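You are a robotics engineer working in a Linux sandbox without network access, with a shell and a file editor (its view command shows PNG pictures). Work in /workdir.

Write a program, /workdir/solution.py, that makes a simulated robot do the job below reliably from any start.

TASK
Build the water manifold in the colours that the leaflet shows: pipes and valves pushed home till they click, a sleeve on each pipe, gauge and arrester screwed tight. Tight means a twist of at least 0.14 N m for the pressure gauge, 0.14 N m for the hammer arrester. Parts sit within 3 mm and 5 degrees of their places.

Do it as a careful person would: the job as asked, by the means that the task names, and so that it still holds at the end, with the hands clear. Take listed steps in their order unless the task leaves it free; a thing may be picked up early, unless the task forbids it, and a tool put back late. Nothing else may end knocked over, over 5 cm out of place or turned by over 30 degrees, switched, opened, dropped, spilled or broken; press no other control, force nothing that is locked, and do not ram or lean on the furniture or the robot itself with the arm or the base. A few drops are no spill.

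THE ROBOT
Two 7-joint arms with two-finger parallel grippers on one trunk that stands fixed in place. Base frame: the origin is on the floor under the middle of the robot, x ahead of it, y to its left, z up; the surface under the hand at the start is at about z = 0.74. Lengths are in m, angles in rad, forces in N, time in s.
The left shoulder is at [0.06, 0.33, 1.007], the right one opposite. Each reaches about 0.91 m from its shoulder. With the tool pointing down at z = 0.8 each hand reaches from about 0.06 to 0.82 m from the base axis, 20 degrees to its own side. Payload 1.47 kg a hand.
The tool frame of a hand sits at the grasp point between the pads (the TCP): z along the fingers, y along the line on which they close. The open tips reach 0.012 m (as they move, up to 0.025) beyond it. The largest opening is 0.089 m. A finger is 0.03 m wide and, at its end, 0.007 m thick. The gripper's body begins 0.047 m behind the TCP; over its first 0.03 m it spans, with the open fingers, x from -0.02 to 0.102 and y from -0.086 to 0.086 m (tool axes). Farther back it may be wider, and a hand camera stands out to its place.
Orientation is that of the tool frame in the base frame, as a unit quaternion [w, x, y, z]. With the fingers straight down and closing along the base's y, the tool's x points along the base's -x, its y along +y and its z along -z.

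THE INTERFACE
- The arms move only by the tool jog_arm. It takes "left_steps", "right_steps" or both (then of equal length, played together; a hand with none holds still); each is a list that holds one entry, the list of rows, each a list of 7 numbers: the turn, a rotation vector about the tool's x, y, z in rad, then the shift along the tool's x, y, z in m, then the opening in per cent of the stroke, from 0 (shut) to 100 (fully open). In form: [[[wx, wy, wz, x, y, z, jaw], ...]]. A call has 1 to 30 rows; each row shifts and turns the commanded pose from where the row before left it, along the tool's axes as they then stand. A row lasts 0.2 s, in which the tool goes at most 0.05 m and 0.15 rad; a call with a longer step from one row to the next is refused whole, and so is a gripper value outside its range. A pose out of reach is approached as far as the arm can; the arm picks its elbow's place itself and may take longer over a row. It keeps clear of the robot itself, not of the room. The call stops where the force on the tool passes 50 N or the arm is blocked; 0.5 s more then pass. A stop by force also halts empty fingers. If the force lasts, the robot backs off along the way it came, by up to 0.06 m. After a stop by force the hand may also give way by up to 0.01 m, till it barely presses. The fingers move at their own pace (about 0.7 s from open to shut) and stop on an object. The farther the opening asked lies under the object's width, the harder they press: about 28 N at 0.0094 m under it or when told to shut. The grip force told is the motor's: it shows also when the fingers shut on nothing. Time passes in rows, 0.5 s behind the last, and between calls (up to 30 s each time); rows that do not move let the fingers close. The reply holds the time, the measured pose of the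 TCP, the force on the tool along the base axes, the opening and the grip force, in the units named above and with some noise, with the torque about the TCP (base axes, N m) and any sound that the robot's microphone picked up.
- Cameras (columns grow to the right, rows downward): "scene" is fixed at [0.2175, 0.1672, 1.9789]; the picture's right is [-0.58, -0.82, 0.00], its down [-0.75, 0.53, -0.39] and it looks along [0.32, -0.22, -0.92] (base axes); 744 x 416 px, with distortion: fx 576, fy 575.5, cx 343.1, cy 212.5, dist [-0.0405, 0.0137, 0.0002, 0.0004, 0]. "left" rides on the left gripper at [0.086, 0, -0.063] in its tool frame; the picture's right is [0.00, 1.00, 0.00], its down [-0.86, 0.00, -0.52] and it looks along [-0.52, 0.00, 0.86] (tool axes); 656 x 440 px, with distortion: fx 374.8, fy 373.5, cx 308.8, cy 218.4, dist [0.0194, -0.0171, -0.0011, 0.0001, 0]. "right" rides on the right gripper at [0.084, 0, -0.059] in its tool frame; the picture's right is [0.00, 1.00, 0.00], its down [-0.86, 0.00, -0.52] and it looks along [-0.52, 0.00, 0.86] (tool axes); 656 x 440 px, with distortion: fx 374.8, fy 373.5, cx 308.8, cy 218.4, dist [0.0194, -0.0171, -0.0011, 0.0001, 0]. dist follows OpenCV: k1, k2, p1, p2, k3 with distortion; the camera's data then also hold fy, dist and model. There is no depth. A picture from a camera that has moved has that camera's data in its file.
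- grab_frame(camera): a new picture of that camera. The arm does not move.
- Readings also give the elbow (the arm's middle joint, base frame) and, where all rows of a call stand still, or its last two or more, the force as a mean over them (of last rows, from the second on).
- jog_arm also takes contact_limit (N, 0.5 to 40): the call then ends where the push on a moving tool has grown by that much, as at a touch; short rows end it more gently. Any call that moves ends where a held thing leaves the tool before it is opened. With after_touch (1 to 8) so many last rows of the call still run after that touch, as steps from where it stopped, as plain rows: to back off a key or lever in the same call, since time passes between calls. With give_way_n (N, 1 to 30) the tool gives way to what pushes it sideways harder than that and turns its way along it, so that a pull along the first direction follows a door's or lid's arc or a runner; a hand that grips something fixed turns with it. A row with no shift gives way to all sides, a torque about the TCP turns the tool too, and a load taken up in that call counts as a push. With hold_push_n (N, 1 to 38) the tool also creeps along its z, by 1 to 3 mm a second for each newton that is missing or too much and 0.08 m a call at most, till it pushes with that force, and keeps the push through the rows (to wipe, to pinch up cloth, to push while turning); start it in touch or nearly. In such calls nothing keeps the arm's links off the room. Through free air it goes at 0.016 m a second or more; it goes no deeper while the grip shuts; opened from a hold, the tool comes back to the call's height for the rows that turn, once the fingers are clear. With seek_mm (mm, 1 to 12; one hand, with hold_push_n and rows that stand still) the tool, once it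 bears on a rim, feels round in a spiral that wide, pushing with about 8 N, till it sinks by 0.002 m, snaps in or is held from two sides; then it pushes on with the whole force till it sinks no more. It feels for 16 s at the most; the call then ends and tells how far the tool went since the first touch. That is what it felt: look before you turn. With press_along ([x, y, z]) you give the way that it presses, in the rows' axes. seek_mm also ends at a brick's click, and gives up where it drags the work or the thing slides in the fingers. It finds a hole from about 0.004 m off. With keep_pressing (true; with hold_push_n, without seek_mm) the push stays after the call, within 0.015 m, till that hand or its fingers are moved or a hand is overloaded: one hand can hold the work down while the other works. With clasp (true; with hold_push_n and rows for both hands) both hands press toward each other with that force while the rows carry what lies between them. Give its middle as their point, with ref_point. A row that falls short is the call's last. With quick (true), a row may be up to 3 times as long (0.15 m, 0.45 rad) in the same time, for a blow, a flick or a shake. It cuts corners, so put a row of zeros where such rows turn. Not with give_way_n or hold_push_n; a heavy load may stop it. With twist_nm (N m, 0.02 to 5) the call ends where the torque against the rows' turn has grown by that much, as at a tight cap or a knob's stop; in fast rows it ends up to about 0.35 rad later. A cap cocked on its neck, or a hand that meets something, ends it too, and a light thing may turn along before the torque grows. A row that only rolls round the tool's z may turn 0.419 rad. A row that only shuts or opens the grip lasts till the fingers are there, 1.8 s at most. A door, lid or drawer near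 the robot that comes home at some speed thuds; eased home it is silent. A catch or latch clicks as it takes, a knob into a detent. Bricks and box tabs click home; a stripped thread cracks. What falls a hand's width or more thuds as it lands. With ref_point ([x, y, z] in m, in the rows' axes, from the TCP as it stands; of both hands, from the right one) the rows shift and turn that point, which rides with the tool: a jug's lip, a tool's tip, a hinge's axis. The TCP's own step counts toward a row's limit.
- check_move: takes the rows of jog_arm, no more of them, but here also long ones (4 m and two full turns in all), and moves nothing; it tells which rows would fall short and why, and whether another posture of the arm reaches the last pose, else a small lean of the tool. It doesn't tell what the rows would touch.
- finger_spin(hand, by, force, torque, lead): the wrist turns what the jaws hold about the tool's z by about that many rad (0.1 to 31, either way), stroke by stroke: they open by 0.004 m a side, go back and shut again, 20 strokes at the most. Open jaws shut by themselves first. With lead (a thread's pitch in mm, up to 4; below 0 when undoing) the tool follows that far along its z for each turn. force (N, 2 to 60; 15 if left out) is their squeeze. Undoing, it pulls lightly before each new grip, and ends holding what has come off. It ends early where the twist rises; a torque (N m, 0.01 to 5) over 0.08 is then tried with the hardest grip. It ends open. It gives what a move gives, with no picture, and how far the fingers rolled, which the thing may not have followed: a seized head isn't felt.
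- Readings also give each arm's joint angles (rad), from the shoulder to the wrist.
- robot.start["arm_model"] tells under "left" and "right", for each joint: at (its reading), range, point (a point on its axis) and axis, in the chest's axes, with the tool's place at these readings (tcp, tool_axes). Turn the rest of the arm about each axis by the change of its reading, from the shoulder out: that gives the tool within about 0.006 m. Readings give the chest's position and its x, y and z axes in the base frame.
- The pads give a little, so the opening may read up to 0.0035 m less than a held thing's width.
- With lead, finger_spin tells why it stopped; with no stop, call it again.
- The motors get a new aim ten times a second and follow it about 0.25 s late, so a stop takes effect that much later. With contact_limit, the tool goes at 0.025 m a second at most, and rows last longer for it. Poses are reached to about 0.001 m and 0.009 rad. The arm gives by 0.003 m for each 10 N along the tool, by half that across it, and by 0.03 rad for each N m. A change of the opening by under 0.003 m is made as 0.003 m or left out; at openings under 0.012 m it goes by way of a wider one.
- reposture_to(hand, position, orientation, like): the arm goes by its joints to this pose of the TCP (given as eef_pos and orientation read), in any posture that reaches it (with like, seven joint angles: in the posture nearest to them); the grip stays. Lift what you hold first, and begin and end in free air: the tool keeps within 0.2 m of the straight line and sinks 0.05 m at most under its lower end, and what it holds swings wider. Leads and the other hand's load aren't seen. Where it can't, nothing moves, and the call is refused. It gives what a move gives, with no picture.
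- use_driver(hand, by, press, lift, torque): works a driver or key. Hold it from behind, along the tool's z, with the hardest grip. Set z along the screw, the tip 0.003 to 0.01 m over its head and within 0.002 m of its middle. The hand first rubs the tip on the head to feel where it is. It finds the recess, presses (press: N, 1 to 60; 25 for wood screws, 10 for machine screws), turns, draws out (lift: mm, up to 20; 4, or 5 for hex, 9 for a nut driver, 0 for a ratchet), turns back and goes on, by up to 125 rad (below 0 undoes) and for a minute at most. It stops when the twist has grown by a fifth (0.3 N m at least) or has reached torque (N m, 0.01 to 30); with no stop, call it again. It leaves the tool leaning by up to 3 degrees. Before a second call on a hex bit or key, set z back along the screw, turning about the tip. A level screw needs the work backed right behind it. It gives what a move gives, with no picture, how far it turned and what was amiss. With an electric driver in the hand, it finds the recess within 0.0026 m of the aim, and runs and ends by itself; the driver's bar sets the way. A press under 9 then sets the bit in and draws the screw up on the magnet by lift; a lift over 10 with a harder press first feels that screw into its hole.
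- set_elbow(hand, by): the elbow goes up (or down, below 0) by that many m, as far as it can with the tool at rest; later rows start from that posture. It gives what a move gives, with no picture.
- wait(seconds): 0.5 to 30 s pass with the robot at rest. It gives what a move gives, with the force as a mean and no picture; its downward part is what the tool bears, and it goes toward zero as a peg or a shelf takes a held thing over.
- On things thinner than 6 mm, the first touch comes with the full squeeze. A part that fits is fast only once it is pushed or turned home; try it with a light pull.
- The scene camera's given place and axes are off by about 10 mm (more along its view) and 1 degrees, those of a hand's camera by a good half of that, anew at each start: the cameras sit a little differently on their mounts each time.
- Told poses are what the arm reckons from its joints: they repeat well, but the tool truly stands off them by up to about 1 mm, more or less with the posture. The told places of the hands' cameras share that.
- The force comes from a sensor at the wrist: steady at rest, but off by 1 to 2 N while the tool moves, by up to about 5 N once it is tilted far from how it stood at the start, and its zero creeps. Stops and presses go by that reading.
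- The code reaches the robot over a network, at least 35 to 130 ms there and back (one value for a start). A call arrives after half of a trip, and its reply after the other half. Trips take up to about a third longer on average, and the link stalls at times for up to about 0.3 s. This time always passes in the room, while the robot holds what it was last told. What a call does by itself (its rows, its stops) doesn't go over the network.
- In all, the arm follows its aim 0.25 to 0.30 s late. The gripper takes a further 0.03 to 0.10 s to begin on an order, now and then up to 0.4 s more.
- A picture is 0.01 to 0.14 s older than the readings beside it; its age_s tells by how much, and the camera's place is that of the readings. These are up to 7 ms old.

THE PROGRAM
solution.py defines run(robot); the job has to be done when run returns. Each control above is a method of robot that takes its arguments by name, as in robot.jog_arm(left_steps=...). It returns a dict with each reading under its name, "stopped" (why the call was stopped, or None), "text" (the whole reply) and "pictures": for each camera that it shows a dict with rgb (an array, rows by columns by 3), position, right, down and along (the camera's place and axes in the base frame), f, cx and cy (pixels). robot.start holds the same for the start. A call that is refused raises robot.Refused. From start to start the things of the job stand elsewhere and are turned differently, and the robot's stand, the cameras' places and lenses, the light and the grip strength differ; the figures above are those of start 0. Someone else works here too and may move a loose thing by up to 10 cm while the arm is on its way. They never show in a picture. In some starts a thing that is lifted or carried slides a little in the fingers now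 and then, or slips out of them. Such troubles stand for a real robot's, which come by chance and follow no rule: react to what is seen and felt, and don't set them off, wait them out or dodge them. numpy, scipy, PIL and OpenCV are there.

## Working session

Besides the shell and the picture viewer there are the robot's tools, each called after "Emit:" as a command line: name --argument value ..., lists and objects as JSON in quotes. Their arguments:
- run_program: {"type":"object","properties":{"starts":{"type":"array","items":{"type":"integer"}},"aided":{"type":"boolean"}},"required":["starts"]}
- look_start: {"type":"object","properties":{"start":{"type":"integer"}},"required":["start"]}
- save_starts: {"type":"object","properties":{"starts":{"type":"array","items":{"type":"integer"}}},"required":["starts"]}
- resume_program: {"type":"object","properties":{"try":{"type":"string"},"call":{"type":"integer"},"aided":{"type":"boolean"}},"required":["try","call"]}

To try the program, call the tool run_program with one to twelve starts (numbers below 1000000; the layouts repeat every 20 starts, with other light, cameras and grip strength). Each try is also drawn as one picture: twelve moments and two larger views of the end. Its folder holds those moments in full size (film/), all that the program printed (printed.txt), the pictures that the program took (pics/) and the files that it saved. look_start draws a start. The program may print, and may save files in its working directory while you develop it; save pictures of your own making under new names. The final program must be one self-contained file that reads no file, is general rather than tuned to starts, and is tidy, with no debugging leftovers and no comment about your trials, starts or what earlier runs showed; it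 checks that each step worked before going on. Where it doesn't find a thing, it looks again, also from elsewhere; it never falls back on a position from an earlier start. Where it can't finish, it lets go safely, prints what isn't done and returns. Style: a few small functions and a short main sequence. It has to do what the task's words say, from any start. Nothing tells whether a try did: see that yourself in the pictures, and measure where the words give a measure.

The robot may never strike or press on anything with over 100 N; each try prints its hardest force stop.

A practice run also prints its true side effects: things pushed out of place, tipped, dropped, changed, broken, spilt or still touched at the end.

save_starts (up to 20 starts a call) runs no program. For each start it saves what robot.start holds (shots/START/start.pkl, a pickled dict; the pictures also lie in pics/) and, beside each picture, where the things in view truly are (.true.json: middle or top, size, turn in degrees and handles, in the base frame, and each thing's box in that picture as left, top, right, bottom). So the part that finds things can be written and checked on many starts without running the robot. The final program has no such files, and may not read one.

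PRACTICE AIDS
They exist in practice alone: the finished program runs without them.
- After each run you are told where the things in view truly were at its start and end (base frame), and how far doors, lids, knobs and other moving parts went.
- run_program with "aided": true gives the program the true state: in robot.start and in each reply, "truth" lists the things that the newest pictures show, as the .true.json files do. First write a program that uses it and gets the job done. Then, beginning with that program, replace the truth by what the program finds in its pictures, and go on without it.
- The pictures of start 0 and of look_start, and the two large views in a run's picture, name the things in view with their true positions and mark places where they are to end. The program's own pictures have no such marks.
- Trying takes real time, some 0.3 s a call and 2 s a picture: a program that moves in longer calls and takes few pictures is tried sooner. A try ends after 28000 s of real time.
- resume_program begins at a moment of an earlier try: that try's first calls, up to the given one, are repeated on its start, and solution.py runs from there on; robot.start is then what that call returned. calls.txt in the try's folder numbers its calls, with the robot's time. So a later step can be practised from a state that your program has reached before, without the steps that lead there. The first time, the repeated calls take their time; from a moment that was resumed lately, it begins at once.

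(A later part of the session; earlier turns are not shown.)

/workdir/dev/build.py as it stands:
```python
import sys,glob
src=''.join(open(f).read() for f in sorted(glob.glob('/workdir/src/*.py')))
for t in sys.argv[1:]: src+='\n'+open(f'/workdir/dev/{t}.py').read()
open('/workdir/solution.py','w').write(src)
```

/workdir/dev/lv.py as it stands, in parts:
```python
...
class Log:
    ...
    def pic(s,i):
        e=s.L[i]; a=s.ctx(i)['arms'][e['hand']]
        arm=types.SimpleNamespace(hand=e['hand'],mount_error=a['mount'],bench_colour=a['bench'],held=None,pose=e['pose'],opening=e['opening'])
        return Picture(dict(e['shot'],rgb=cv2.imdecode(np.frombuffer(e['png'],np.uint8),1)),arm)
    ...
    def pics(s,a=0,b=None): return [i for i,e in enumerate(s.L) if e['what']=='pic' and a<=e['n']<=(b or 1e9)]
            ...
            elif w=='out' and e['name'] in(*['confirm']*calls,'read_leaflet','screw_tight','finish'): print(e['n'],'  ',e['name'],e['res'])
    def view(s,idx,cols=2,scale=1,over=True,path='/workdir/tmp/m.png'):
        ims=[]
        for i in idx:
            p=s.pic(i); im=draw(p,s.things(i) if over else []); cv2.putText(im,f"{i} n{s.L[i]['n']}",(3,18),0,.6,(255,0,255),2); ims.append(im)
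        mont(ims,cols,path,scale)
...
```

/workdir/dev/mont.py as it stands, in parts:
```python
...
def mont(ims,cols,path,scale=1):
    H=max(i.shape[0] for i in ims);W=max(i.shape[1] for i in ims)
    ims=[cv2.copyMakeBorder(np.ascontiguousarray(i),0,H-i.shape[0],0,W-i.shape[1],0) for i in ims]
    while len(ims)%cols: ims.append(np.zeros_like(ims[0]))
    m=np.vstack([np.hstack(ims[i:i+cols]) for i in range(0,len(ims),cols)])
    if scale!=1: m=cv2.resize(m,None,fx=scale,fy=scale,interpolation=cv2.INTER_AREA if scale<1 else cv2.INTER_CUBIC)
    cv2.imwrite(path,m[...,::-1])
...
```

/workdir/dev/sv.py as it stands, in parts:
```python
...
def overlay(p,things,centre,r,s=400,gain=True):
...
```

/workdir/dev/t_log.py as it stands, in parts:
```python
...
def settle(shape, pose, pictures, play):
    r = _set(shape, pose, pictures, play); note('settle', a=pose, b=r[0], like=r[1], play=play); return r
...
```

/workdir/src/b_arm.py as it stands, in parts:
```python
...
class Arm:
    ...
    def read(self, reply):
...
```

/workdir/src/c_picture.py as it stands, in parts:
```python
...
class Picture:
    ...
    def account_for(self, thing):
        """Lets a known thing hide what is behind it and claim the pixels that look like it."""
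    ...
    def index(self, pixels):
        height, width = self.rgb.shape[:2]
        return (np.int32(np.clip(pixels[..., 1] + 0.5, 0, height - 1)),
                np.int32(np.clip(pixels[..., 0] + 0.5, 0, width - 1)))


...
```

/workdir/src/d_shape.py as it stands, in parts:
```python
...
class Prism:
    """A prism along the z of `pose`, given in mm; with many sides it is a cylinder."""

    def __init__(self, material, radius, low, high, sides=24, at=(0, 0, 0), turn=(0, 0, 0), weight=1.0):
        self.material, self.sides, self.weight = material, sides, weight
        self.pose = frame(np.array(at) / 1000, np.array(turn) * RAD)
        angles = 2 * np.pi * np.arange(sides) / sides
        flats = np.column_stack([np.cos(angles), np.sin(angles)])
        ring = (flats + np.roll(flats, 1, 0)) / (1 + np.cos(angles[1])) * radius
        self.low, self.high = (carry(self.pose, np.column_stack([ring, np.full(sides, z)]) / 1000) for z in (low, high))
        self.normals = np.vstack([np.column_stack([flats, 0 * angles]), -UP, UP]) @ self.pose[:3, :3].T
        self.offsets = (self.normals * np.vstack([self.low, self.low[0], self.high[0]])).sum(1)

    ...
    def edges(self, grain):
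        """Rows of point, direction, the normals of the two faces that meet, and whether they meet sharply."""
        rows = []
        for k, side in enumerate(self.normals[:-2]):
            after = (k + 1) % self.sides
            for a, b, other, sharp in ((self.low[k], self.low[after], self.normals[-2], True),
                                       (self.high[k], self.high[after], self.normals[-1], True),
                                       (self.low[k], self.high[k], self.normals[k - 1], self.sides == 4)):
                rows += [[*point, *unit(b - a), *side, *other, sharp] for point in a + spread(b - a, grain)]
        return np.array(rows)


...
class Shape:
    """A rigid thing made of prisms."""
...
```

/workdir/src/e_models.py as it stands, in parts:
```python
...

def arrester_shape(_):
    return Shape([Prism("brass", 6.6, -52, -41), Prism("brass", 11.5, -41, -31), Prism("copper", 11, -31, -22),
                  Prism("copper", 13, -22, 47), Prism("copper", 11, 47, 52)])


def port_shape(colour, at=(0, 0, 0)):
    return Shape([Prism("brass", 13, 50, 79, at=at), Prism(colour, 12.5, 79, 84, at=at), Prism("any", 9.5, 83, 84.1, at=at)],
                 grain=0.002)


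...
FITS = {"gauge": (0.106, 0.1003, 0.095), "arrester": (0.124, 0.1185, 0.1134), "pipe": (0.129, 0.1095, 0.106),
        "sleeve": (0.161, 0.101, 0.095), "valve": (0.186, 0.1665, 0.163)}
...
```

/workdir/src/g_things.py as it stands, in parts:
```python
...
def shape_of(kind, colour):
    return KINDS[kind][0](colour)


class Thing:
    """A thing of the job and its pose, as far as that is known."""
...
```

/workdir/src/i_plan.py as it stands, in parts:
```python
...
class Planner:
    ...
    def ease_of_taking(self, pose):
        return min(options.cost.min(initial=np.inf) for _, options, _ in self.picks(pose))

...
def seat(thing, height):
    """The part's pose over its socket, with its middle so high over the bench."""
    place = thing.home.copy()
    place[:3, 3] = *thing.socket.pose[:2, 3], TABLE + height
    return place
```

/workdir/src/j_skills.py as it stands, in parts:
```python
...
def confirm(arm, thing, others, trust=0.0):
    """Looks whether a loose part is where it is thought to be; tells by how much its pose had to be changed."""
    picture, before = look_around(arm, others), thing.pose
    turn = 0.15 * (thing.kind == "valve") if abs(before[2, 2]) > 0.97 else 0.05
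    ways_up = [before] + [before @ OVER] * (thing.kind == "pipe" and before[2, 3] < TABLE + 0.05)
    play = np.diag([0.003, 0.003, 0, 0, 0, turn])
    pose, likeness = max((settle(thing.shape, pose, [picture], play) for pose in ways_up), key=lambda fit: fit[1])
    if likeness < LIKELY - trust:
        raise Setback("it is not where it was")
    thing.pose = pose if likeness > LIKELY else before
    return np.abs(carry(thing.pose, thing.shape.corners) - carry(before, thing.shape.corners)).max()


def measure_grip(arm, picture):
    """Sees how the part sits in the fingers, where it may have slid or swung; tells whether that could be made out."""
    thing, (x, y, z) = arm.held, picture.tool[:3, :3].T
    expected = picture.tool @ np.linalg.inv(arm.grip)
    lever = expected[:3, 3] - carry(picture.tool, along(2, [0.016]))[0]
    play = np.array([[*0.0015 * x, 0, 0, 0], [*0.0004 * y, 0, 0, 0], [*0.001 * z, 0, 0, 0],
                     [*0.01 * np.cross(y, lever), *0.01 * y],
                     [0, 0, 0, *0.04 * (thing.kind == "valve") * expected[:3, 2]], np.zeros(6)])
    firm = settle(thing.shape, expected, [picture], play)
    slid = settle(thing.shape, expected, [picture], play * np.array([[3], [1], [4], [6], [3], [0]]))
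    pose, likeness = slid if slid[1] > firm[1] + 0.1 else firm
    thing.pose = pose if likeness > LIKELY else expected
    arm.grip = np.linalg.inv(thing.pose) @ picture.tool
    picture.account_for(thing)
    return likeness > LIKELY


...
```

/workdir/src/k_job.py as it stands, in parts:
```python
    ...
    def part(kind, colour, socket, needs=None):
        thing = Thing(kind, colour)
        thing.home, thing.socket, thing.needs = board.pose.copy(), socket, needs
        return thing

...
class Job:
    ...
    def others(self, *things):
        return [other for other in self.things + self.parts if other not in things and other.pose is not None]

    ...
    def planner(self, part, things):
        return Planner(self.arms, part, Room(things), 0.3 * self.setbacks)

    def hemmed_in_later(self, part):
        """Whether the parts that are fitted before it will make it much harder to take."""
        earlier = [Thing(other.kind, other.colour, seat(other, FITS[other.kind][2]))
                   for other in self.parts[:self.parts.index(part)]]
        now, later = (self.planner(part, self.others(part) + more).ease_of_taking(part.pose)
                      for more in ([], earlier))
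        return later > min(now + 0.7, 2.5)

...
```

```bash
cd /workdir/dev; python3 lv.py 13 0 85 230 | cut -c1-230
```

```text
85 180s l jog 12r [-10.4   0.   59.1] {'contact_limit': 4} [751.9 136.6 787.1] y165 l10 F [ 0.  0. -0.] o65.9 
86 182s l jog 1r [0. 0. 0.]  [752.3 136.1 787.9] y165 l10 F [ 0.  0. -0.] o49.6 
87 184s l jog 5r [ 10.4  -0.  -59.6]  [751.7 135.8 848. ] y165 l10 F [-0. -0. -1.] o49.6 
88 185s l rep   [617.9 -49.8 932.5] y142 l13 F [ 0.  0. -1.] o49.6 
89 186s l rep   [ 433.7 -163.2  853.7] y120 l10 F [ 0. -0. -1.] o49.6 
90 187s l jog 1r [0. 0. 0.]  [ 433.5 -162.7  852.6] y120 l10 F [-0.  0. -1.] o49.6 
91   PIC 160
91     settle 0.86 [-1.1  0.5 -0.1]
91     settle 0.86 [-1.   0.5  0.1]
92 191s l jog 12r [-9.  -0.7 58.2] {'contact_limit': 4} [ 434.8 -163.2  792.9] y120 l10 F [ 0. -0. -1.] o49.6 
93 193s l jog 16r [-3.  -0.  17.7] {'contact_limit': 3} [ 435.5 -163.5  788.1] y120 l10 F [0. 0. 0.] o49.6 stopped in row 8 (left hand): the force on the tool changed by as much as was asked; the commanded pose now lies on the row
94 194s l jog 1r [0. 0. 0.]  [ 435.5 -163.4  788.1] y120 l10 F [0. 0. 0.] o59.5 
95 196s l jog 5r [ 10.4   0.1 -59.1]  [ 435.7 -163.8  848. ] y120 l10 F [ 0.  0. -0.] o59.5 
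96 197s l jog 1r [0. 0. 0.]  [ 435.8 -163.9  848.2] y120 l10 F [0. 0. 0.] o89.0 
97 198s l jog 1r [0. 0. 0.]  [ 435.9 -163.9  848.2] y120 l10 F [ 0. -0.  0.] o89.0 
98   PIC 176
98     settle 0.89 [ 0.1 -0.3  0. ]
98    confirm 0.00031692343824302194
98 -- gauge right final cost 0.0 w 50.0 op 66.0 grip [-0. -0. 14.] [ 0.  0. -1.]
99 201s l rep   [ 537.3  240.3 1032.3] y151 l12 F [-0.  0. -0.] o89.0 
100 203s l rep   [ 330.5  479.  1099.9] y-180 l17 F [-0.  0.  0.] o89.0 
101 206s r rep   [ 435.5 -167.   847.3] y-150 l0 F [1. 0. 0.] o89.0 
102 207s r jog 1r [0. 0. 0.]  [ 436.  -165.5  847.3] y-150 l0 F [1. 0. 0.] o89.0 
103   PIC 188
103     settle 0.90 [-0.3 -2.3  0. ]
103    confirm 0.0022760475005680347
104 210s r jog 5r [-1.4  1.8  0. ]  [ 435.2 -167.8  847.7] y-150 l0 F [0. 0. 0.] o65.9 
105 213s r jog 12r [-0. -0. 60.] {'contact_limit': 4} [ 435.1 -167.5  787.3] y-150 l0 F [1. 0. 0.] o65.9 
106 214s r jog 1r [0. 0. 0.]  [ 435.4 -167.5  787.3] y-150 l0 F [0. 0. 0.] o49.9 
107 216s r jog 4r [  0.2  -0.2 -59.7]  [ 434.7 -167.4  848. ] y-150 l0 F [ 0. -0. -1.] o49.9 
108 217s r rep   [ 503.3 -207.1  903. ] y-165 l2 F [ 0.  0. -1.] o49.9 
109 218s r rep   [ 564.  -264.8  873.5] y-180 l0 F [ 1. -0. -1.] o49.9 
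110 219s r jog 1r [0. 0. 0.]  [ 563.8 -264.3  874. ] y-180 l0 F [ 0.  0. -0.] o49.9 
111   PIC 203
111     settle 0.80 [ 0.   0.3 -0.1]
111     settle 0.79 [0.6 0.3 0.4]
111     settle 0.74 [0.  0.2 0. ]
112 221s r rep   [ 594.2 -264.5  882. ] y-180 l0 F [0. 0. 0.] o49.9 
113 222s r jog 4r [ 0.   0.  15.7] {'contact_limit': 4} [ 593.3 -264.5  865.8] y-180 l0 F [ 1.  0. -0.] o49.9 
114 225s r jog 11r [ 0.  0. 12.] {'contact_limit': 3} [ 593.4 -264.1  855.9] y-180 l-0 F [ 0.  0. -1.] o49.9 stopped in row 11 (right hand): the force on the tool changed by as much as was asked; the commanded pose now lies on the
115 227s r jog 1r [0.  0.  2.2] {'contact_limit': 4} [ 593.1 -264.   853.8] y-180 l-0 F [ 0. -0.  0.] o49.9 stopped in row 1 (right hand): the force on the tool changed by as much as was asked; the commanded pose now lies on the r
116 289s r fin  {'by': 31, 'lead': 1.41, 'torque': 0.22} [ 594.4 -264.2  852.8] y-24 l-0 F [0. 0. 0.] o73.6 fingers rolled: 10.315 | strokes: 9
117 358s r fin  {'by': 31, 'lead': 1.41, 'torque': 0.22} [ 594.4 -264.4  851.9] y80 l0 F [ 0.  0. -0.] o73.6 fingers rolled: 14.469 | strokes: 7 | stopped: the twist at the wrist rose to the torque asked for
117    screw_tight True
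118 359s r jog 1r [0. 0. 0.]  [ 594.4 -264.4  851.9] y80 l0 F [ 0.  0. -0.] o83.5 
119 361s r jog 4r [  0.1   0.2 -60. ]  [ 594.2 -264.3  912.1] y80 l0 F [ 0.  0. -0.] o83.5 
120 362s r jog 1r [0. 0. 0.]  [ 594.1 -264.3  912.1] y80 l0 F [0. 0. 0.] o89.0 
120 ===== ['arrester']
120 -- arrester left stop [ 0.435 -0.165  0.792] z1.0 cost 3.9 w 26.0 op 33.0 grip [ 0. 17. 40.] [-0.   -0.87 -0.5 ]
121 365s r rep   [ 486.3 -410.6 1032.8] y129 l-3 F [0. 0. 0.] o88.3 
122 367s r rep   [ 329.3 -480.1 1099.5] y-180 l17 F [ 0. -0. -0.] o88.3 
123 370s l rep   [ 541.5  413.7 1035.7] y-139 l-3 F [ 0.  0. -0.] o89.0 
124 372s l rep   [679.2 254.8 830.6] y-94 l-30 F [ 0.  0. -0.] o89.0 
125 374s l jog 1r [0. 0. 0.]  [679.1 254.8 830.4] y-94 l-30 F [ 0.  0. -0.] o89.0 
126   PIC 237
126     settle 0.55 [-5.7 -2.1  0. ]
126    confirm 0.00680520441423671
126 -- arrester NO MOVE
127 388s l rep   [669.7 235.2 902.1] y-114 l-14 F [-0. -0.  0.] o89.0 
128 389s l rep   [671.7 213.4 829.9] y-135 l-0 F [ 0.  0. -0.] o89.0 
129 390s l jog 1r [0. 0. 0.]  [671.2 213.2 830.1] y-135 l-0 F [ 0. -0. -0.] o0.0 
130 392s l jog 7r [-0. -0. 33.] {'contact_limit': 4} [670.7 213.1 797.1] y-135 l-0 F [ 0.  0. -0.] o0.0 
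131 395s l jog 11r [ 0. -0. 12.] {'contact_limit': 3} [671.1 212.7 791. ] y-135 l-0 F [-0.  0.  0.] o0.0 stopped in row 9 (left hand): the force on the tool changed by as much as was asked; the commanded pose now lies on the row's
132 396s l jog 3r [ 0.  -0.   3.2]  [671.5 212.8 790.8] y-135 l0 F [-0.  1.  4.] o0.0 
133 397s l jog 2r [ 0.1 -0.1  2.1]  [672.7 212.8 790.9] y-135 l0 F [-0.  0.  6.] o0.0 
134 398s l jog 4r [0. 0. 0.]  [672.7 212.8 790.9] y-135 l0 F [-0. -0.  6.] o0.0 
135 404s l jog 23r [ 68.8 -58.1   0.2] {'contact_limit': 20} [680.8 303.1 790.7] y-135 l0 F [0. 1. 6.] o0.0 
136 406s l jog 5r [  2.1   1.1 -64.9]  [680.4 303.2 849.6] y-135 l0 F [-0.  0. -0.] o0.0 
137 407s l jog 1r [0. 0. 0.]  [680.8 303.4 850.2] y-135 l0 F [-0.  0. -0.] o89.0 
138 409s l rep   [ 559.2  325.4 1021.9] y-157 l8 F [ 0.  0. -0.] o89.0 
139 410s l rep   [ 405.6  337.8 1070.5] y-179 l20 F [ 0. -0. -0.] o89.0 
140 411s l jog 1r [0. 0. 0.]  [ 405.7  337.8 1070.6] y-179 l20 F [ 0.  0. -0.] o89.0 
141   PIC 264
142 413s l rep   [ 648.4  375.1 1051.2] y171 l34 F [0. 0. 0.] o89.0 
143 414s l jog 1r [0. 0. 0.]  [ 648.3  374.8 1051.2] y171 l34 F [ 0.  0. -0.] o89.0 
144   PIC 268
145 416s l rep   [ 601.3  175.7 1015.7] y139 l48 F [ 0.  0. -0.] o89.0 
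146 417s l jog 1r [0. 0. 0.]  [ 601.5  176.  1015.6] y139 l48 F [ 0.  0. -0.] o89.0 
147   PIC 272
148 419s l rep   [ 504.3  124.1 1068.9] y90 l23 F [ 0.  0. -0.] o89.0 
149 420s l jog 1r [0. 0. 0.]  [ 504.6  124.1 1068.7] y90 l23 F [ 0.  0. -0.] o89.0 
150   PIC 276
151 422s l rep   [ 524.4  155.8 1063.8] y136 l10 F [-0.  0. -0.] o89.0 
152 424s l rep   [ 547.4  190.3 1064.4] y-176 l3 F [ 0.  0. -0.] o89.0 
153 425s l rep   [ 571.7  226.4 1072.1] y-128 l9 F [-0.  0. -0.] o89.0 
154 426s l jog 1r [0. 0. 0.]  [ 571.6  226.4 1071.9] y-128 l9 F [-0. -0. -0.] o89.0 
155   PIC 282
156 428s l rep   [ 464.3  400.5 1111.6] y-153 l9 F [-0. -0. -0.] o89.0 
157 430s l rep   [ 329.8  479.7 1099.7] y180 l17 F [ 0.  0. -0.] o89.0 
158 432s r rep   [ 341.8 -420.6 1059.9] y180 l30 F [ 1. -0.  0.] o89.0 
159 432s r jog 1r [0. 0. 0.]  [ 341.8 -420.7 1059.9] y180 l30 F [ 0. -0.  0.] o89.0 
160   PIC 288
161 435s r rep   [ 617.9 -375.4 1054.9] y-174 l33 F [ 0. -0.  0.] o89.0 
162 437s r jog 1r [0. 0. 0.]  [ 618.7 -374.5 1054. ] y-174 l33 F [ 0. -0.  0.] o89.0 
163   PIC 292
164 439s r rep   [ 578.4 -177.5 1036.9] y-164 l40 F [0. 0. 0.] o89.0 
165 441s r jog 1r [0. 0. 0.]  [ 578.1 -175.7 1037. ] y-164 l40 F [ 1. -0.  0.] o89.0 
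166   PIC 296
167 443s r rep   [ 455.7 -170.8 1063.5] y-123 l27 F [ 1. -0. -0.] o89.0 
168 444s r jog 1r [0. 0. 0.]  [ 456.2 -170.9 1063.4] y-123 l27 F [ 1.  0. -0.] o89.0 
169   PIC 300
170 445s r rep   [ 518.6 -199.8 1073.2] y-159 l13 F [1. 0. 0.] o89.0 
171 447s r rep   [ 579.  -244.4 1070.1] y161 l5 F [ 1.  0. -0.] o89.0 
172 448s r jog 1r [0. 0. 0.]  [ 578.8 -244.7 1069.8] y161 l5 F [ 1. -0.  0.] o89.0 
173   PIC 305
174 450s r rep   [ 509.5 -182.3  981.7] y139 l29 F [ 0.  0. -0.] o89.0 
175 452s r rep   [458.9 -98.9 953.9] y139 l63 F [ 1.  0. -0.] o89.0 
176 452s r jog 1r [0. 0. 0.]  [459.  -99.  953.6] y139 l63 F [ 1.  0. -0.] o89.0 
177   PIC 310
177 -- arrester left stop [ 0.435 -0.165  0.792] z1.0 cost 1.9 w 26.0 op 42.0 grip [ 0. 17. 13.] [-0.   -0.87 -0.5 ]
178 466s r rep   [ 453.1 -300.5  994.7] y137 l35 F [ 1.  0. -0.] o89.0 
179 468s r rep   [ 390.1 -418.4 1034.4] y158 l6 F [ 0. -0.  0.] o89.0 
180 470s r rep   [ 329.5 -480.6 1100.1] y180 l17 F [ 1.  0. -0.] o89.0 
181 472s l rep   [ 539.3  442.1 1039.5] y-138 l-3 F [ 0. -0. -0.] o89.0 
182 474s l rep   [688.3 318.6 831.1] y-92 l-30 F [ 0. -0. -0.] o89.0 
183 476s l jog 1r [0. 0. 0.]  [688.6 317.6 830.8] y-92 l-30 F [ 0.  0. -0.] o89.0 
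184   PIC 324
184     settle 0.53 [ 1.1 -3.2  0. ]
184    confirm 0.0034195405429756076
185 478s l jog 5r [-2.8  1.1  1.6]  [690.1 314.8 830. ] y-91 l-30 F [-0.  0. -0.] o41.6 
186 481s l jog 12r [30. -0. 52.] {'contact_limit': 4} [690.  315.2 771.2] y-91 l-30 F [-0.  0. -0.] o41.9 
187 482s l jog 1r [0. 0. 0.]  [690.1 315.2 771.4] y-91 l-30 F [ 0. -0. -0.] o26.9 
188 484s l jog 5r [-30.3   0.2 -52.9]  [689.1 314.5 825.9] y-91 l-30 F [-0.  0. -0.] o0.0 stopped in row 5 (left hand): the held thing left the tool; the commanded pose is now the measured one
188   EXC take Setback('it slipped out of the fingers')
188   EXC work_on Setback('it slipped out of the fingers')
189 485s l jog 1r [0. 0. 0.]  [689.1 314.5 826. ] y-91 l-30 F [ 0. -0. -0.] o0.0 
190 486s r jog 1r [-0.4  0.6 -0.2]  [ 329.4 -481.2 1099.9] y180 l17 F [ 1.  0. -0.] o89.0 
191 488s l jog 1r [0. 0. 0.]  [689.1 314.5 826. ] y-91 l-30 F [-0. -0. -0.] o89.0 
192 490s l rep   [ 552.4  403.3 1022. ] y-147 l2 F [ 0.  0. -0.] o89.0 
193 492s l rep   [ 374.3  418.7 1060.5] y156 l29 F [-0.  0. -0.] o89.0 
194 492s l jog 1r [0. 0. 0.]  [ 374.9  418.8 1060.9] y157 l29 F [ 0. -0. -0.] o89.0 
195   PIC 343
196 494s l rep   [ 692.3  405.2 1053.9] y-169 l33 F [ 0. -0. -0.] o89.0 
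197 495s l jog 1r [0. 0. 0.]  [ 691.3  405.1 1054.1] y-169 l33 F [ 0.  0. -0.] o89.0 
198   PIC 347
199 497s l rep   [ 652.8  291.8 1032.4] y160 l34 F [ 0.  0. -0.] o89.0 
200 499s l rep   [ 605.   198.5 1023.2] y133 l45 F [ 0. -0. -0.] o89.0 
201 500s l jog 1r [0. 0. 0.]  [ 605.1  198.5 1023.4] y133 l45 F [ 0. -0. -0.] o89.0 
202   PIC 352
203 502s l rep   [ 372.   166.1 1050.8] y133 l35 F [ 0.  0. -0.] o89.0 
204 502s l jog 1r [0. 0. 0.]  [ 371.9  166.  1050.5] y133 l35 F [ 0.  0. -0.] o89.0 
205   PIC 356
206 504s l rep   [ 492.1  203.7 1092.9] y178 l13 F [ 0.  0. -0.] o89.0 
207 506s l rep   [ 601.9  270.8 1057. ] y-135 l-4 F [ 0.  0. -0.] o89.0 
208 507s l jog 1r [0. 0. 0.]  [ 601.6  270.7 1056.9] y-135 l-4 F [0. 0. 0.] o89.0 
209   PIC 361
210 508s l rep   [ 577.5  310.4 1051.1] y-134 l31 F [ 0.  0. -0.] o89.0 
211 510s l rep   [492.8 236.5 999.4] y-159 l52 F [ 0.  0. -0.] o89.0 
212 511s l jog 1r [0. 0. 0.]  [493.2 236.7 999.5] y-159 l52 F [ 0.  0. -0.] o89.0 
213   PIC 366
214 513s l rep   [ 434.5  453.3 1063.4] y-152 l32 F [-0.  0. -0.] o89.0 
215 515s l rep   [ 329.6  480.3 1100.4] y-180 l17 F [ 0. -0. -0.] o89.0 
216 517s r rep   [ 392.3 -410.7 1069.4] y169 l21 F [ 1. -0. -0.] o89.0 
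217 518s r jog 1r [0. 0. 0.]  [ 391.9 -411.2 1069.5] y169 l21 F [ 1. -0. -0.] o89.0 
218   PIC 372
219 519s r rep   [ 656.9 -356.8 1044.4] y170 l37 F [ 0.  0. -1.] o89.0 
220 520s r jog 1r [0. 0. 0.]  [ 656.  -357.8 1045.4] y170 l37 F [ 1.  0. -1.] o89.0 
221   PIC 376
222 522s r rep   [ 609.4 -259.9 1052.4] y-167 l47 F [ 0. -1. -0.] o89.0 
223 523s r rep   [ 541.7 -195.7  999. ] y-151 l52 F [ 1. -0. -0.] o89.0 
224 524s r jog 1r [0. 0. 0.]  [ 542.  -195.8  999.5] y-151 l52 F [ 1. -0. -0.] o89.0 
225   PIC 381
226 526s r rep   [ 406.6 -114.6 1059.7] y-124 l30 F [ 1.  0. -0.] o89.0 
227 527s r jog 1r [0. 0. 0.]  [ 406.7 -114.6 1059.7] y-124 l30 F [1. 0. 0.] o89.0 
228   PIC 385
229 529s r rep   [ 506.5 -181.5 1077.7] y-180 l12 F [ 0.  0. -0.] o89.0 
230 531s r rep   [ 586.8 -290.7 1068.1] y120 l4 F [ 1. -1. -0.] o89.0 
```

```bash
cd /workdir/dev; sed -i 's/\[before\] + \[before @ OVER\] \* (thing.kind == "pipe" and before\[2, 3\] < TABLE + 0.05)/[before, before @ OVER] if thing.kind == "pipe" and before[2, 3] < TABLE + 0.05 else [before]/' ../src/j_skills.py
python3 lv.py 13 6 222 234 | cut -c1-200;  python3 lv.py 13 6 277 315 | cut -c1-200; cat > x.py <<'E'
from lv import *
ims=[]
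for k in (0,6,3,9):
    g=Log(13,k)
    for i,e in enumerate(g.L):
        if e['what']=='in' and e['name'] in('confirm','measure_grip'):
            h=e['args'][0]; n=e['arms'][h]['held']
            if (e['name']=='confirm' and e['args'][1]=='arrester') or (e['name']=='measure_grip' and e['state'][n][0]=='arrester'):
                j=next(j for j in range(i,len(g.L)) if g.L[j]['what']=='settle')
                pi=max(p for p in g.pics() if p<j); p=g.pic(pi); s=g.L[j]
                im=overlay(p,[(shape_of('arrester',None),s['b'])],s['b'][:3,3],.075,s=330); cv2.putText(im,f"{k} n{s['n']} {s['like']:.2f}",(3,18),0,.6,(255,0,255),2); ims.append(im)
print(len(ims)); mont(ims[:20],5,'/workdir/tmp/m.png',1)
E
python3 x.py
```

```text
222 508s r jog 1r [0. 0. 0.]  [ 594.3 -114.5  911.2] y103 l-0 F [0. 0. 0.] o88.4 
222 ===== ['arrester']
222 -- arrester left stop [ 0.42  -0.285  0.792] z1.0 cost 2.2 w 26.0 op 42.0 grip [ 0. 17. 13.] [-0.   -0.87 -0.5 ]
223 512s r rep   [ 512.  -363.2 1052.5] y141 l3 F [-0.  0.  0.] o88.4 
224 514s r rep   [ 330.4 -478.9 1099.8] y180 l17 F [0. 0. 1.] o88.4 
225 517s l rep   [ 519.6  267.  1055.5] y158 l-7 F [-0.  0. -0.] o88.7 
226 520s l rep   [447.  -68.9 850.7] y135 l-30 F [ 0.  0. -0.] o88.7 
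227 521s l jog 1r [0. 0. 0.]  [446.8 -69.4 850.9] y135 l-30 F [-0.  0. -0.] o88.7 
228   PIC 406
228     settle 0.66 [-0.7  0.9  0. ]
228    confirm 0.0012314935679815647
229 523s l jog 5r [-1.  -0.   0.6]  [445.4 -68.8 850.5] y134 l-30 F [-0.  0.  0.] o42.2 
230 527s l jog 16r [40.  -0.  69.3] {'contact_limit': 4} [445.4 -68.  770.4] y134 l-30 F [ 0.  0. -0.] o42.2 
231 528s l jog 1r [0. 0. 0.]  [445.5 -68.  770.7] y134 l-30 F [0. 0. 0.] o26.5 
232 530s l jog 6r [-40.2  -0.1 -69.4]  [445.  -68.8 850.7] y134 l-30 F [ 0.  0. -1.] o26.5 
233 532s l rep   [ 479.2 -176.   936.4] y130 l5 F [-0. -0.  3.] o0.0 heard: thud | stopped (left hand): the held thing left the tool; the commanded pose is now the measured one
233   EXC set_down Setback('it slipped out of the fingers')
233   EXC work_on Setback('it slipped out of the fingers')
234 533s l jog 1r [0. 0. 0.]  [ 478.4 -175.8  934.2] y130 l5 F [ 0.  0. -0.] o0.0 
277   PIC 475
277 ===== ['arrester']
277 -- arrester left stop [0.405 0.195 0.792] z1.0 cost 3.2 w 26.0 op 42.0 grip [-0. 17. 40.] [ 0.   -0.87 -0.5 ]
278 607s r rep   [ 426.2 -314.   985. ] y140 l36 F [-1.  1.  1.] o88.4 
279 609s r rep   [ 376.  -419.4 1025.1] y159 l7 F [-0.  0.  0.] o88.4 
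280 611s r rep   [ 329.8 -480.4 1100.9] y-180 l17 F [-0.  0.  0.] o88.4 
281 614s l rep   [ 496.5  315.2 1015.8] y95 l7 F [ 0. -0. -0.] o88.7 
282 616s l rep   [489.9  40.4 830.4] y11 l30 F [-0.  0. -0.] o88.7 
283 618s l jog 1r [0. 0. 0.]  [490.6  39.8 830.6] y11 l30 F [0. 0. 0.] o88.7 
284   PIC 489
284     settle 0.58 [1.7 0.7 0. ]
284    confirm 0.001796654813004006
285 620s l jog 5r [-1.6  0.6 -0.9]  [492.3  40.4 830.6] y12 l30 F [ 0.  0. -0.] o42.2 
286 623s l jog 12r [-30.  -0.  52.] {'contact_limit': 4} [492.   40.6 770.8] y12 l30 F [ 0. -0.  0.] o42.2 
287 624s l jog 1r [0. 0. 0.]  [492.1  40.5 771. ] y12 l30 F [ 0. -0. -0.] o26.5 
288 626s l jog 5r [ 30.3  -0.4 -52.4]  [492.   40.3 831.9] y12 l30 F [ 0.  0. -1.] o26.5 
289 628s l rep   [ 410.2  124.3 1059.6] y44 l-19 F [ 0.  0. -1.] o26.5 
290 630s l rep   [396.1 179.  897.1] y60 l-60 F [-0.  0. -1.] o26.5 
291 631s l jog 1r [0. 0. 0.]  [396.3 179.1 897.2] y60 l-60 F [-0.  0. -1.] o26.5 
292   PIC 502
292     settle 0.60 [ 0.8  0.1 -0.6]
292     settle 0.60 [ 0.7  0.  -0.7]
293 635s l jog 12r [50.9  0.7 28.8] {'contact_limit': 4} [395.4 179.4 838.9] y60 l-60 F [ 0.  0. -1.] o26.5 
294 636s l jog 16r [15.6  0.   9. ] {'contact_limit': 3} [395.1 179.6 834.2] y60 l-60 F [-0.  0.  0.] o26.5 stopped in row 6 (left hand): the force on the tool changed by as much as was asked; the com
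295 638s l jog 1r [0. 0. 0.]  [395.1 179.6 834.2] y60 l-60 F [-0.  0.  0.] o36.4 
296 639s l jog 5r [-51.9  -0.2 -30.1]  [395.  179.6 894. ] y60 l-60 F [-0.  1.  0.] o36.4 
297 641s l jog 1r [0. 0. 0.]  [395.  179.6 894. ] y60 l-60 F [-0.  0.  0.] o88.7 
298 642s l jog 1r [0. 0. 0.]  [395.  179.6 894. ] y60 l-60 F [-0.  0.  0.] o88.7 
299   PIC 518
299     settle 0.47 [-1.  -1.9  0. ]
299    confirm 0.0019275038667312394
299 -- arrester right final cost 0.1 w 26.0 op 42.0 grip [ 0.  0. 48.] [-0.  0. -1.]
300 645s l rep   [385.7 361.  974.8] y125 l-24 F [-0.  0. -0.] o88.7 
301 646s l rep   [ 329.6  480.8 1099.9] y180 l17 F [-0. -0. -0.] o88.7 
302 649s r rep   [ 527.9 -224.3 1066.8] y-173 l7 F [0. 0. 0.] o88.4 
303 652s r rep   [405.  192.6 900.1] y-165 l-0 F [0. 0. 0.] o88.4 
304 653s r jog 1r [0. 0. 0.]  [403.8 193.4 900.2] y-165 l-0 F [0. 0. 0.] o88.4 
305   PIC 531
305     settle 0.60 [-1.1  1.6  0. ]
305    confirm 0.001595417952875322
306 655s r jog 5r [-0.6 -1.8  0. ]  [402.1 195.3 899.8] y-165 l-0 F [0. 0. 0.] o41.5 
307 659s r jog 13r [-0.  0. 60.] {'contact_limit': 4} [402.  195.5 840.2] y-165 l-0 F [0. 0. 0.] o41.5 
308 660s r jog 1r [0. 0. 0.]  [402.  195.5 840.1] y-165 l-0 F [-0.  0.  0.] o26.5 
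309 662s r jog 5r [ -0.4  -0.6 -60.2]  [401.5 195.1 900. ] y-165 l-0 F [ 0. -0. -1.] o26.5 
310 664s r rep   [552.4  61.1 993.2] y-170 l3 F [ 0.  0. -1.] o26.5 
311 666s r rep   [ 653.4 -116.   927.2] y-176 l0 F [ 0.  0. -1.] o26.5 
312 667s r jog 1r [0. 0. 0.]  [ 653.6 -117.4  926.7] y-176 l0 F [ 0.  0. -0.] o26.5 
313   PIC 546
313     settle 0.41 [-0.2  0.3  0.3]
313     settle 0.42 [0.4 0.2 1.1]
313     settle 0.63 [-0.2  1.3  0. ]
313   EXC work_on Setback('it sits badly in the fingers')
314 669s l jog 1r [-0.4 -0.8 -0. ]  [ 329.   480.5 1099.9] y180 l17 F [-0.  0.  0.] o88.7 
315 670s r jog 1r [ 0.2 -0.5  0.4]  [ 653.5 -117.2  926.7] y-176 l0 F [ 0.  0. -1.] o26.5 
29
```

View /workdir/tmp/m.png

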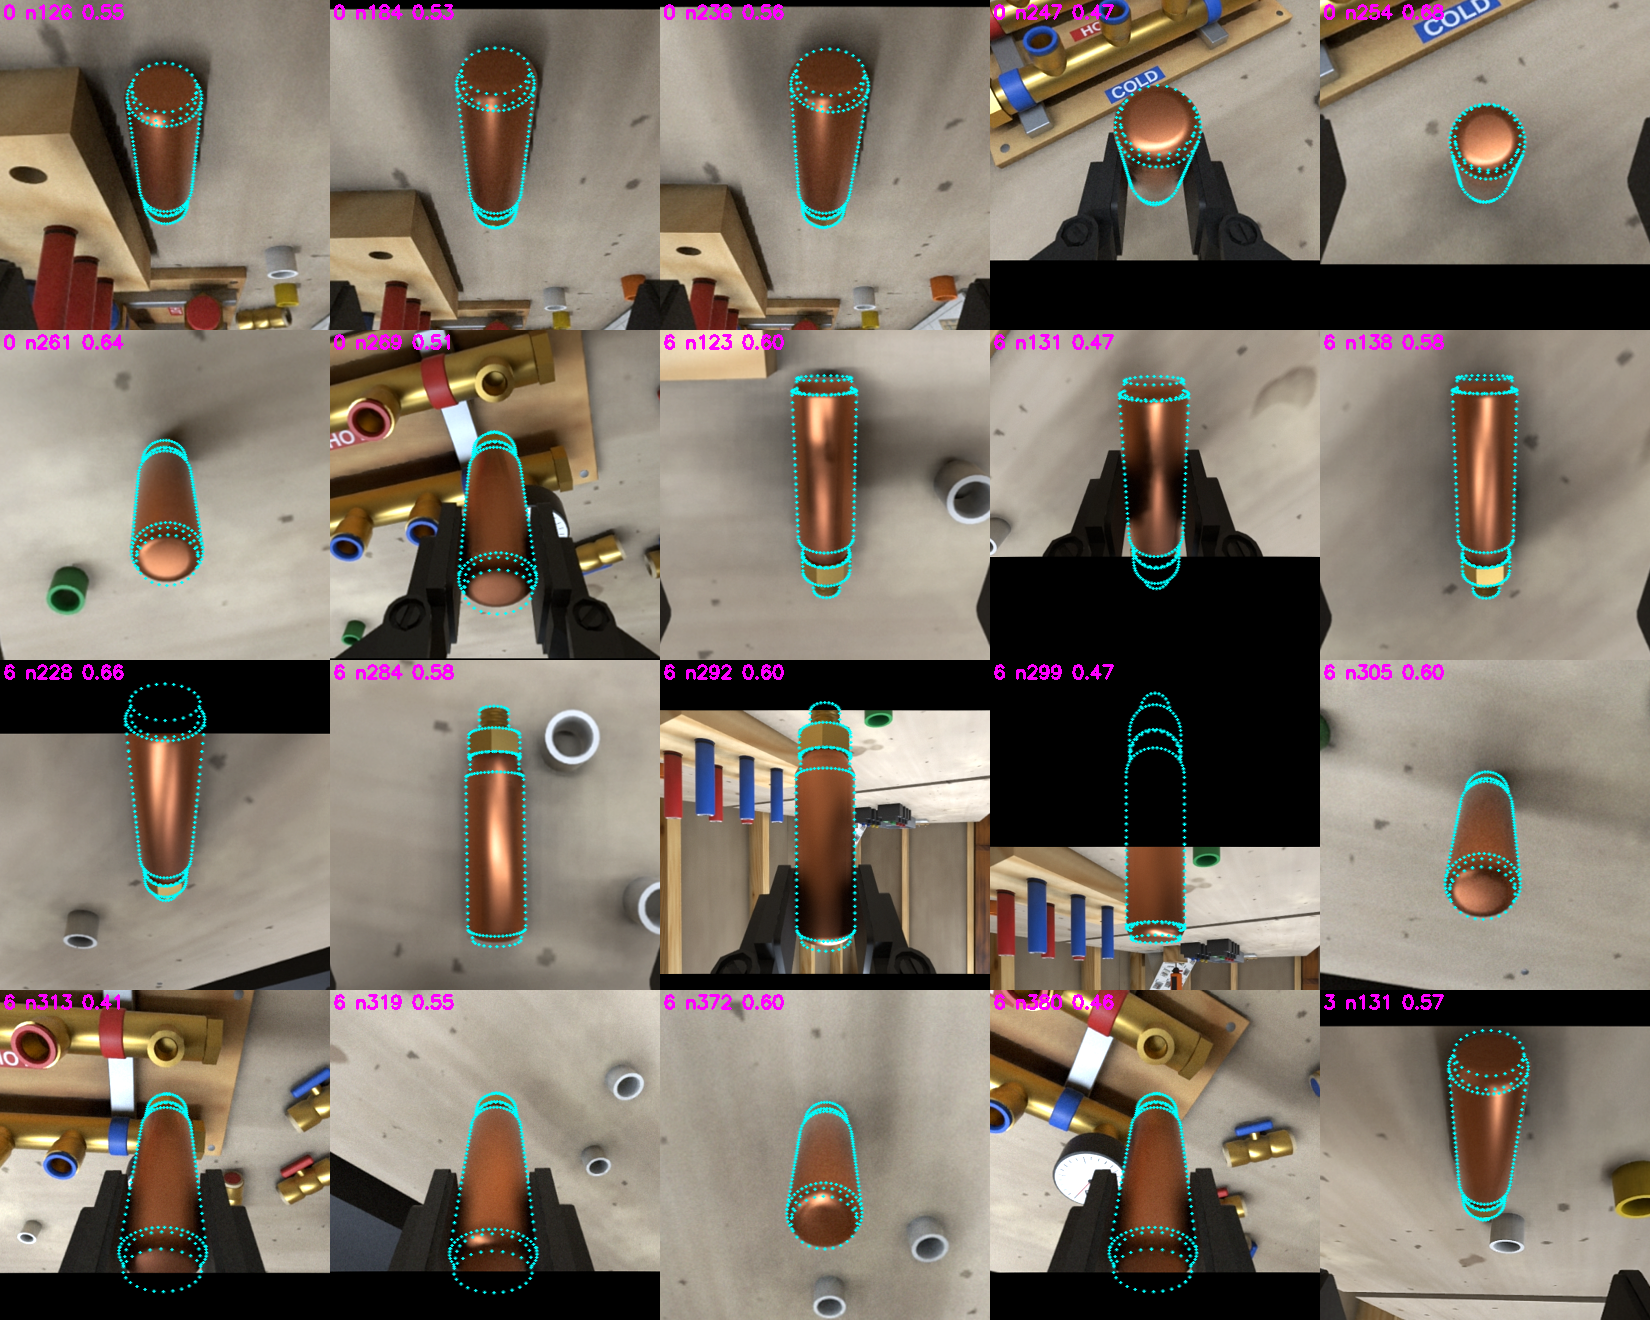

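```bash
cd /workdir/dev; python3 - <<'E'
p='/workdir/src/d_shape.py'; s=open(p).read()
s=s.replace('''turn=(0, 0, 0), weight=1.0):
        self.material, self.sides, self.weight = material, sides, weight''','''turn=(0, 0, 0), weight=1.0, sharp=True):
        self.material, self.sides, self.weight, self.sharp = material, sides, weight, sharp''')
s=s.replace("self.normals[-2], True)","self.normals[-2], self.sharp)").replace("self.normals[-1], True)","self.normals[-1], self.sharp)")
open(p,'w').write(s)
p='/workdir/src/e_models.py'; s=open(p).read()
a=s.index("def arrester_shape"); b=s.index("def port_shape")
s=s[:a]+'''def arrester_shape(_):
    body = [Prism("copper", *sizes, sharp=False) for sizes in ((10.5, -32, 52), (13, -23, 49))]
    return Shape([Prism("brass", 6.6, -52, -40), Prism("brass", 11.2, -41, -31), *body])


'''+s[b:]
open(p,'w').write(s)
p='/workdir/src/k_job.py'; s=open(p).read()
a=s.index("        earlier = [Thing(other.kind"); b=s.index("        return later > min")
s=s[:a]+'''        earlier = self.parts[:self.parts.index(part)]
        fitted = [Thing(other.kind, other.colour, seat(other, FITS[other.kind][2])) for other in earlier]
        now, later = (self.planner(part, things).ease_of_taking(part.pose)
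                      for things in (self.others(part), self.others(part, *earlier) + fitted))
'''+s[b:]
open(p,'w').write(s)
E
cat > x.py <<'E'
from lv import *
ims=[]
for k in (0,6,3,9):
    g=Log(13,k)
    for i,e in enumerate(g.L):
        if e['what']=='in' and e['name'] in('confirm','measure_grip'):
            h=e['args'][0]; n=e['arms'][h]['held']
            if (e['name']=='confirm' and e['args'][1]=='arrester') or (e['name']=='measure_grip' and e['state'][n][0]=='arrester'):
                j=next(j for j in range(i,len(g.L)) if g.L[j]['what']=='settle')
                pi=max(p for p in g.pics() if p<j); p=g.pic(pi); s=g.L[j]
                for t in g.things(i):
                    if t.kind!='arrester': p.account_for(t)
                b,l=settle(shape_of('arrester',None),s['a'],[p],s['play'])
                print(k,s['n'],e['name'][:4],'%.2f > %.2f'%(s['like'],l),(s['b']-s['a'])[:3,3]*1000,(b-s['a'])[:3,3]*1000)
                im=overlay(p,[(shape_of('arrester',None),b)],b[:3,3],.075,s=330); cv2.putText(im,f"{k} n{s['n']} {l:.2f}",(3,18),0,.6,(255,0,255),2); ims.append(im)
print(len(ims)); mont(ims[:15],5,'/workdir/tmp/m.png',1)
E
python3 x.py
```

```text
0 126 conf 0.55 > 0.73 [-5.683 -2.117  0.   ] [-6.178 -2.142  0.   ]
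0 184 conf 0.53 > 0.72 [ 1.115 -3.247  0.   ] [ 1.181 -2.807  0.   ]
0 238 conf 0.56 > 0.76 [ 1.522 -3.132  0.   ] [ 1.401 -2.697  0.   ]
0 247 meas 0.47 > 0.58 [-1.469  0.955 -0.228] [-1.848  1.28  -0.111]
0 254 conf 0.68 > 0.55 [-0.674 -0.528  0.   ] [-1.32  -0.075  0.   ]
0 261 conf 0.64 > 0.77 [ 0.296 -0.305  0.   ] [ 1.184 -0.501  0.   ]
0 269 meas 0.51 > 0.74 [ 0.089 -0.157  0.676] [-0.139  0.092 -1.173]
6 123 conf 0.60 > 0.68 [-1.056  0.143  0.   ] [-1.332  0.301  0.   ]
6 131 meas 0.47 > 0.71 [0.361 0.693 0.716] [-0.407  1.545  0.919]
6 138 conf 0.58 > 0.70 [ 0.854 -0.267  0.   ] [0.033 0.245 0.   ]
6 228 conf 0.66 > 0.75 [-0.745  0.943  0.   ] [-1.209  1.359  0.   ]
6 284 conf 0.58 > 0.70 [1.707 0.733 0.   ] [1.314 0.667 0.   ]
6 292 meas 0.60 > 0.65 [ 0.787  0.097 -0.593] [ 1.091 -0.014 -0.975]
6 299 conf 0.47 > 0.81 [-1.046 -1.928  0.   ] [-0.684 -1.403  0.   ]
6 305 conf 0.60 > 0.73 [-1.067  1.595  0.   ] [-0.351  1.859  0.   ]
6 313 meas 0.41 > 0.66 [-0.215  0.337  0.304] [-0.941  0.206 -1.296]
6 319 meas 0.55 > 0.74 [-0.743 -0.036  0.945] [-0.941 -0.482 -0.376]
6 372 conf 0.60 > 0.72 [-0.048  0.705  0.   ] [-0.057  1.027  0.   ]
6 380 meas 0.46 > 0.68 [-1.167 -0.344  0.126] [-1.487 -0.524 -1.167]
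3 131 conf 0.57 > 0.75 [0.997 1.728 0.   ] [1.069 2.203 0.   ]
3 140 meas 0.51 > 0.67 [-0.451  0.609  0.408] [-0.506  0.521  0.254]
3 147 conf 0.72 > 0.74 [-1.66   0.627  0.   ] [-1.851  0.902  0.   ]
3 153 conf 0.63 > 0.75 [ 0.537 -2.929  0.   ] [ 0.89  -2.667  0.   ]
3 161 meas 0.46 > 0.68 [-0.67  -0.616 -0.513] [-0.675 -0.93  -0.434]
9 107 conf 0.63 > 0.78 [0.028 0.625 0.   ] [-0.591  1.139  0.   ]
9 118 meas 0.57 > 0.75 [-1.366  0.102  0.408] [-1.329 -0.065  0.547]
9 125 conf 0.76 > 0.69 [-0.118  0.013  0.   ] [-0.409  0.796  0.   ]
9 131 conf 0.61 > 0.74 [ 0.903 -0.106  0.   ] [1.257 0.031 0.   ]
9 139 meas 0.44 > 0.73 [ 0.046 -0.182  1.071] [-0.082 -0.439 -0.812]
29
```

View /workdir/tmp/m.png

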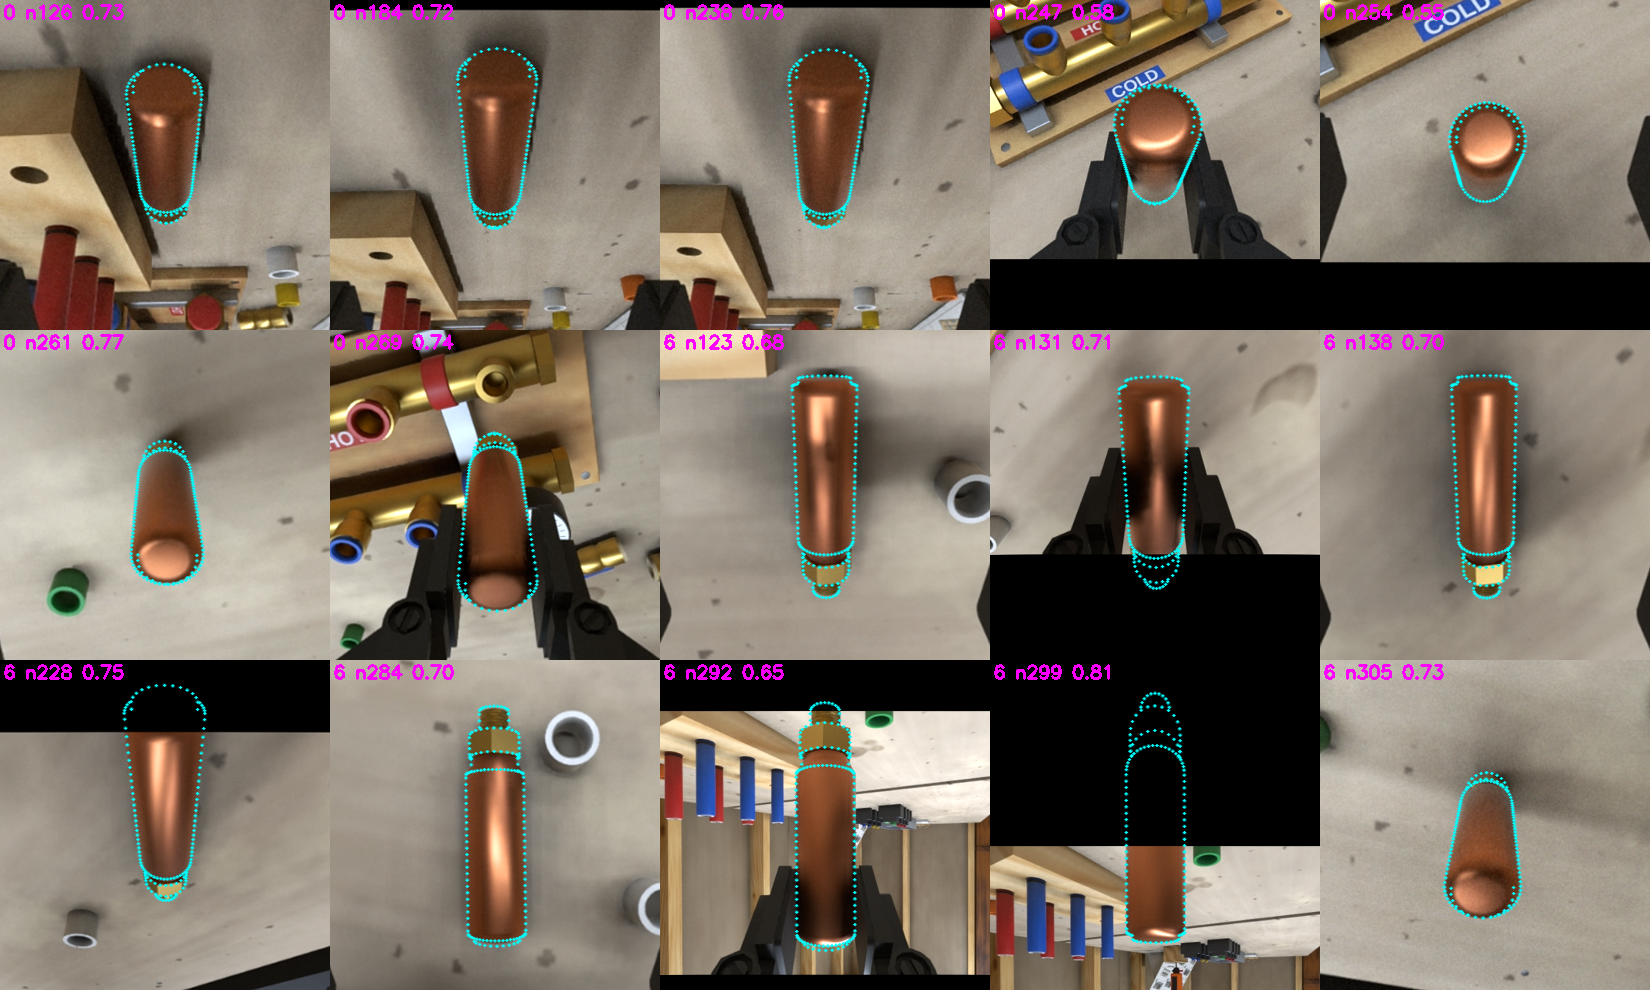

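```bash
cd /workdir; python3 dev/build.py t_log
```

```text
(no output)
```

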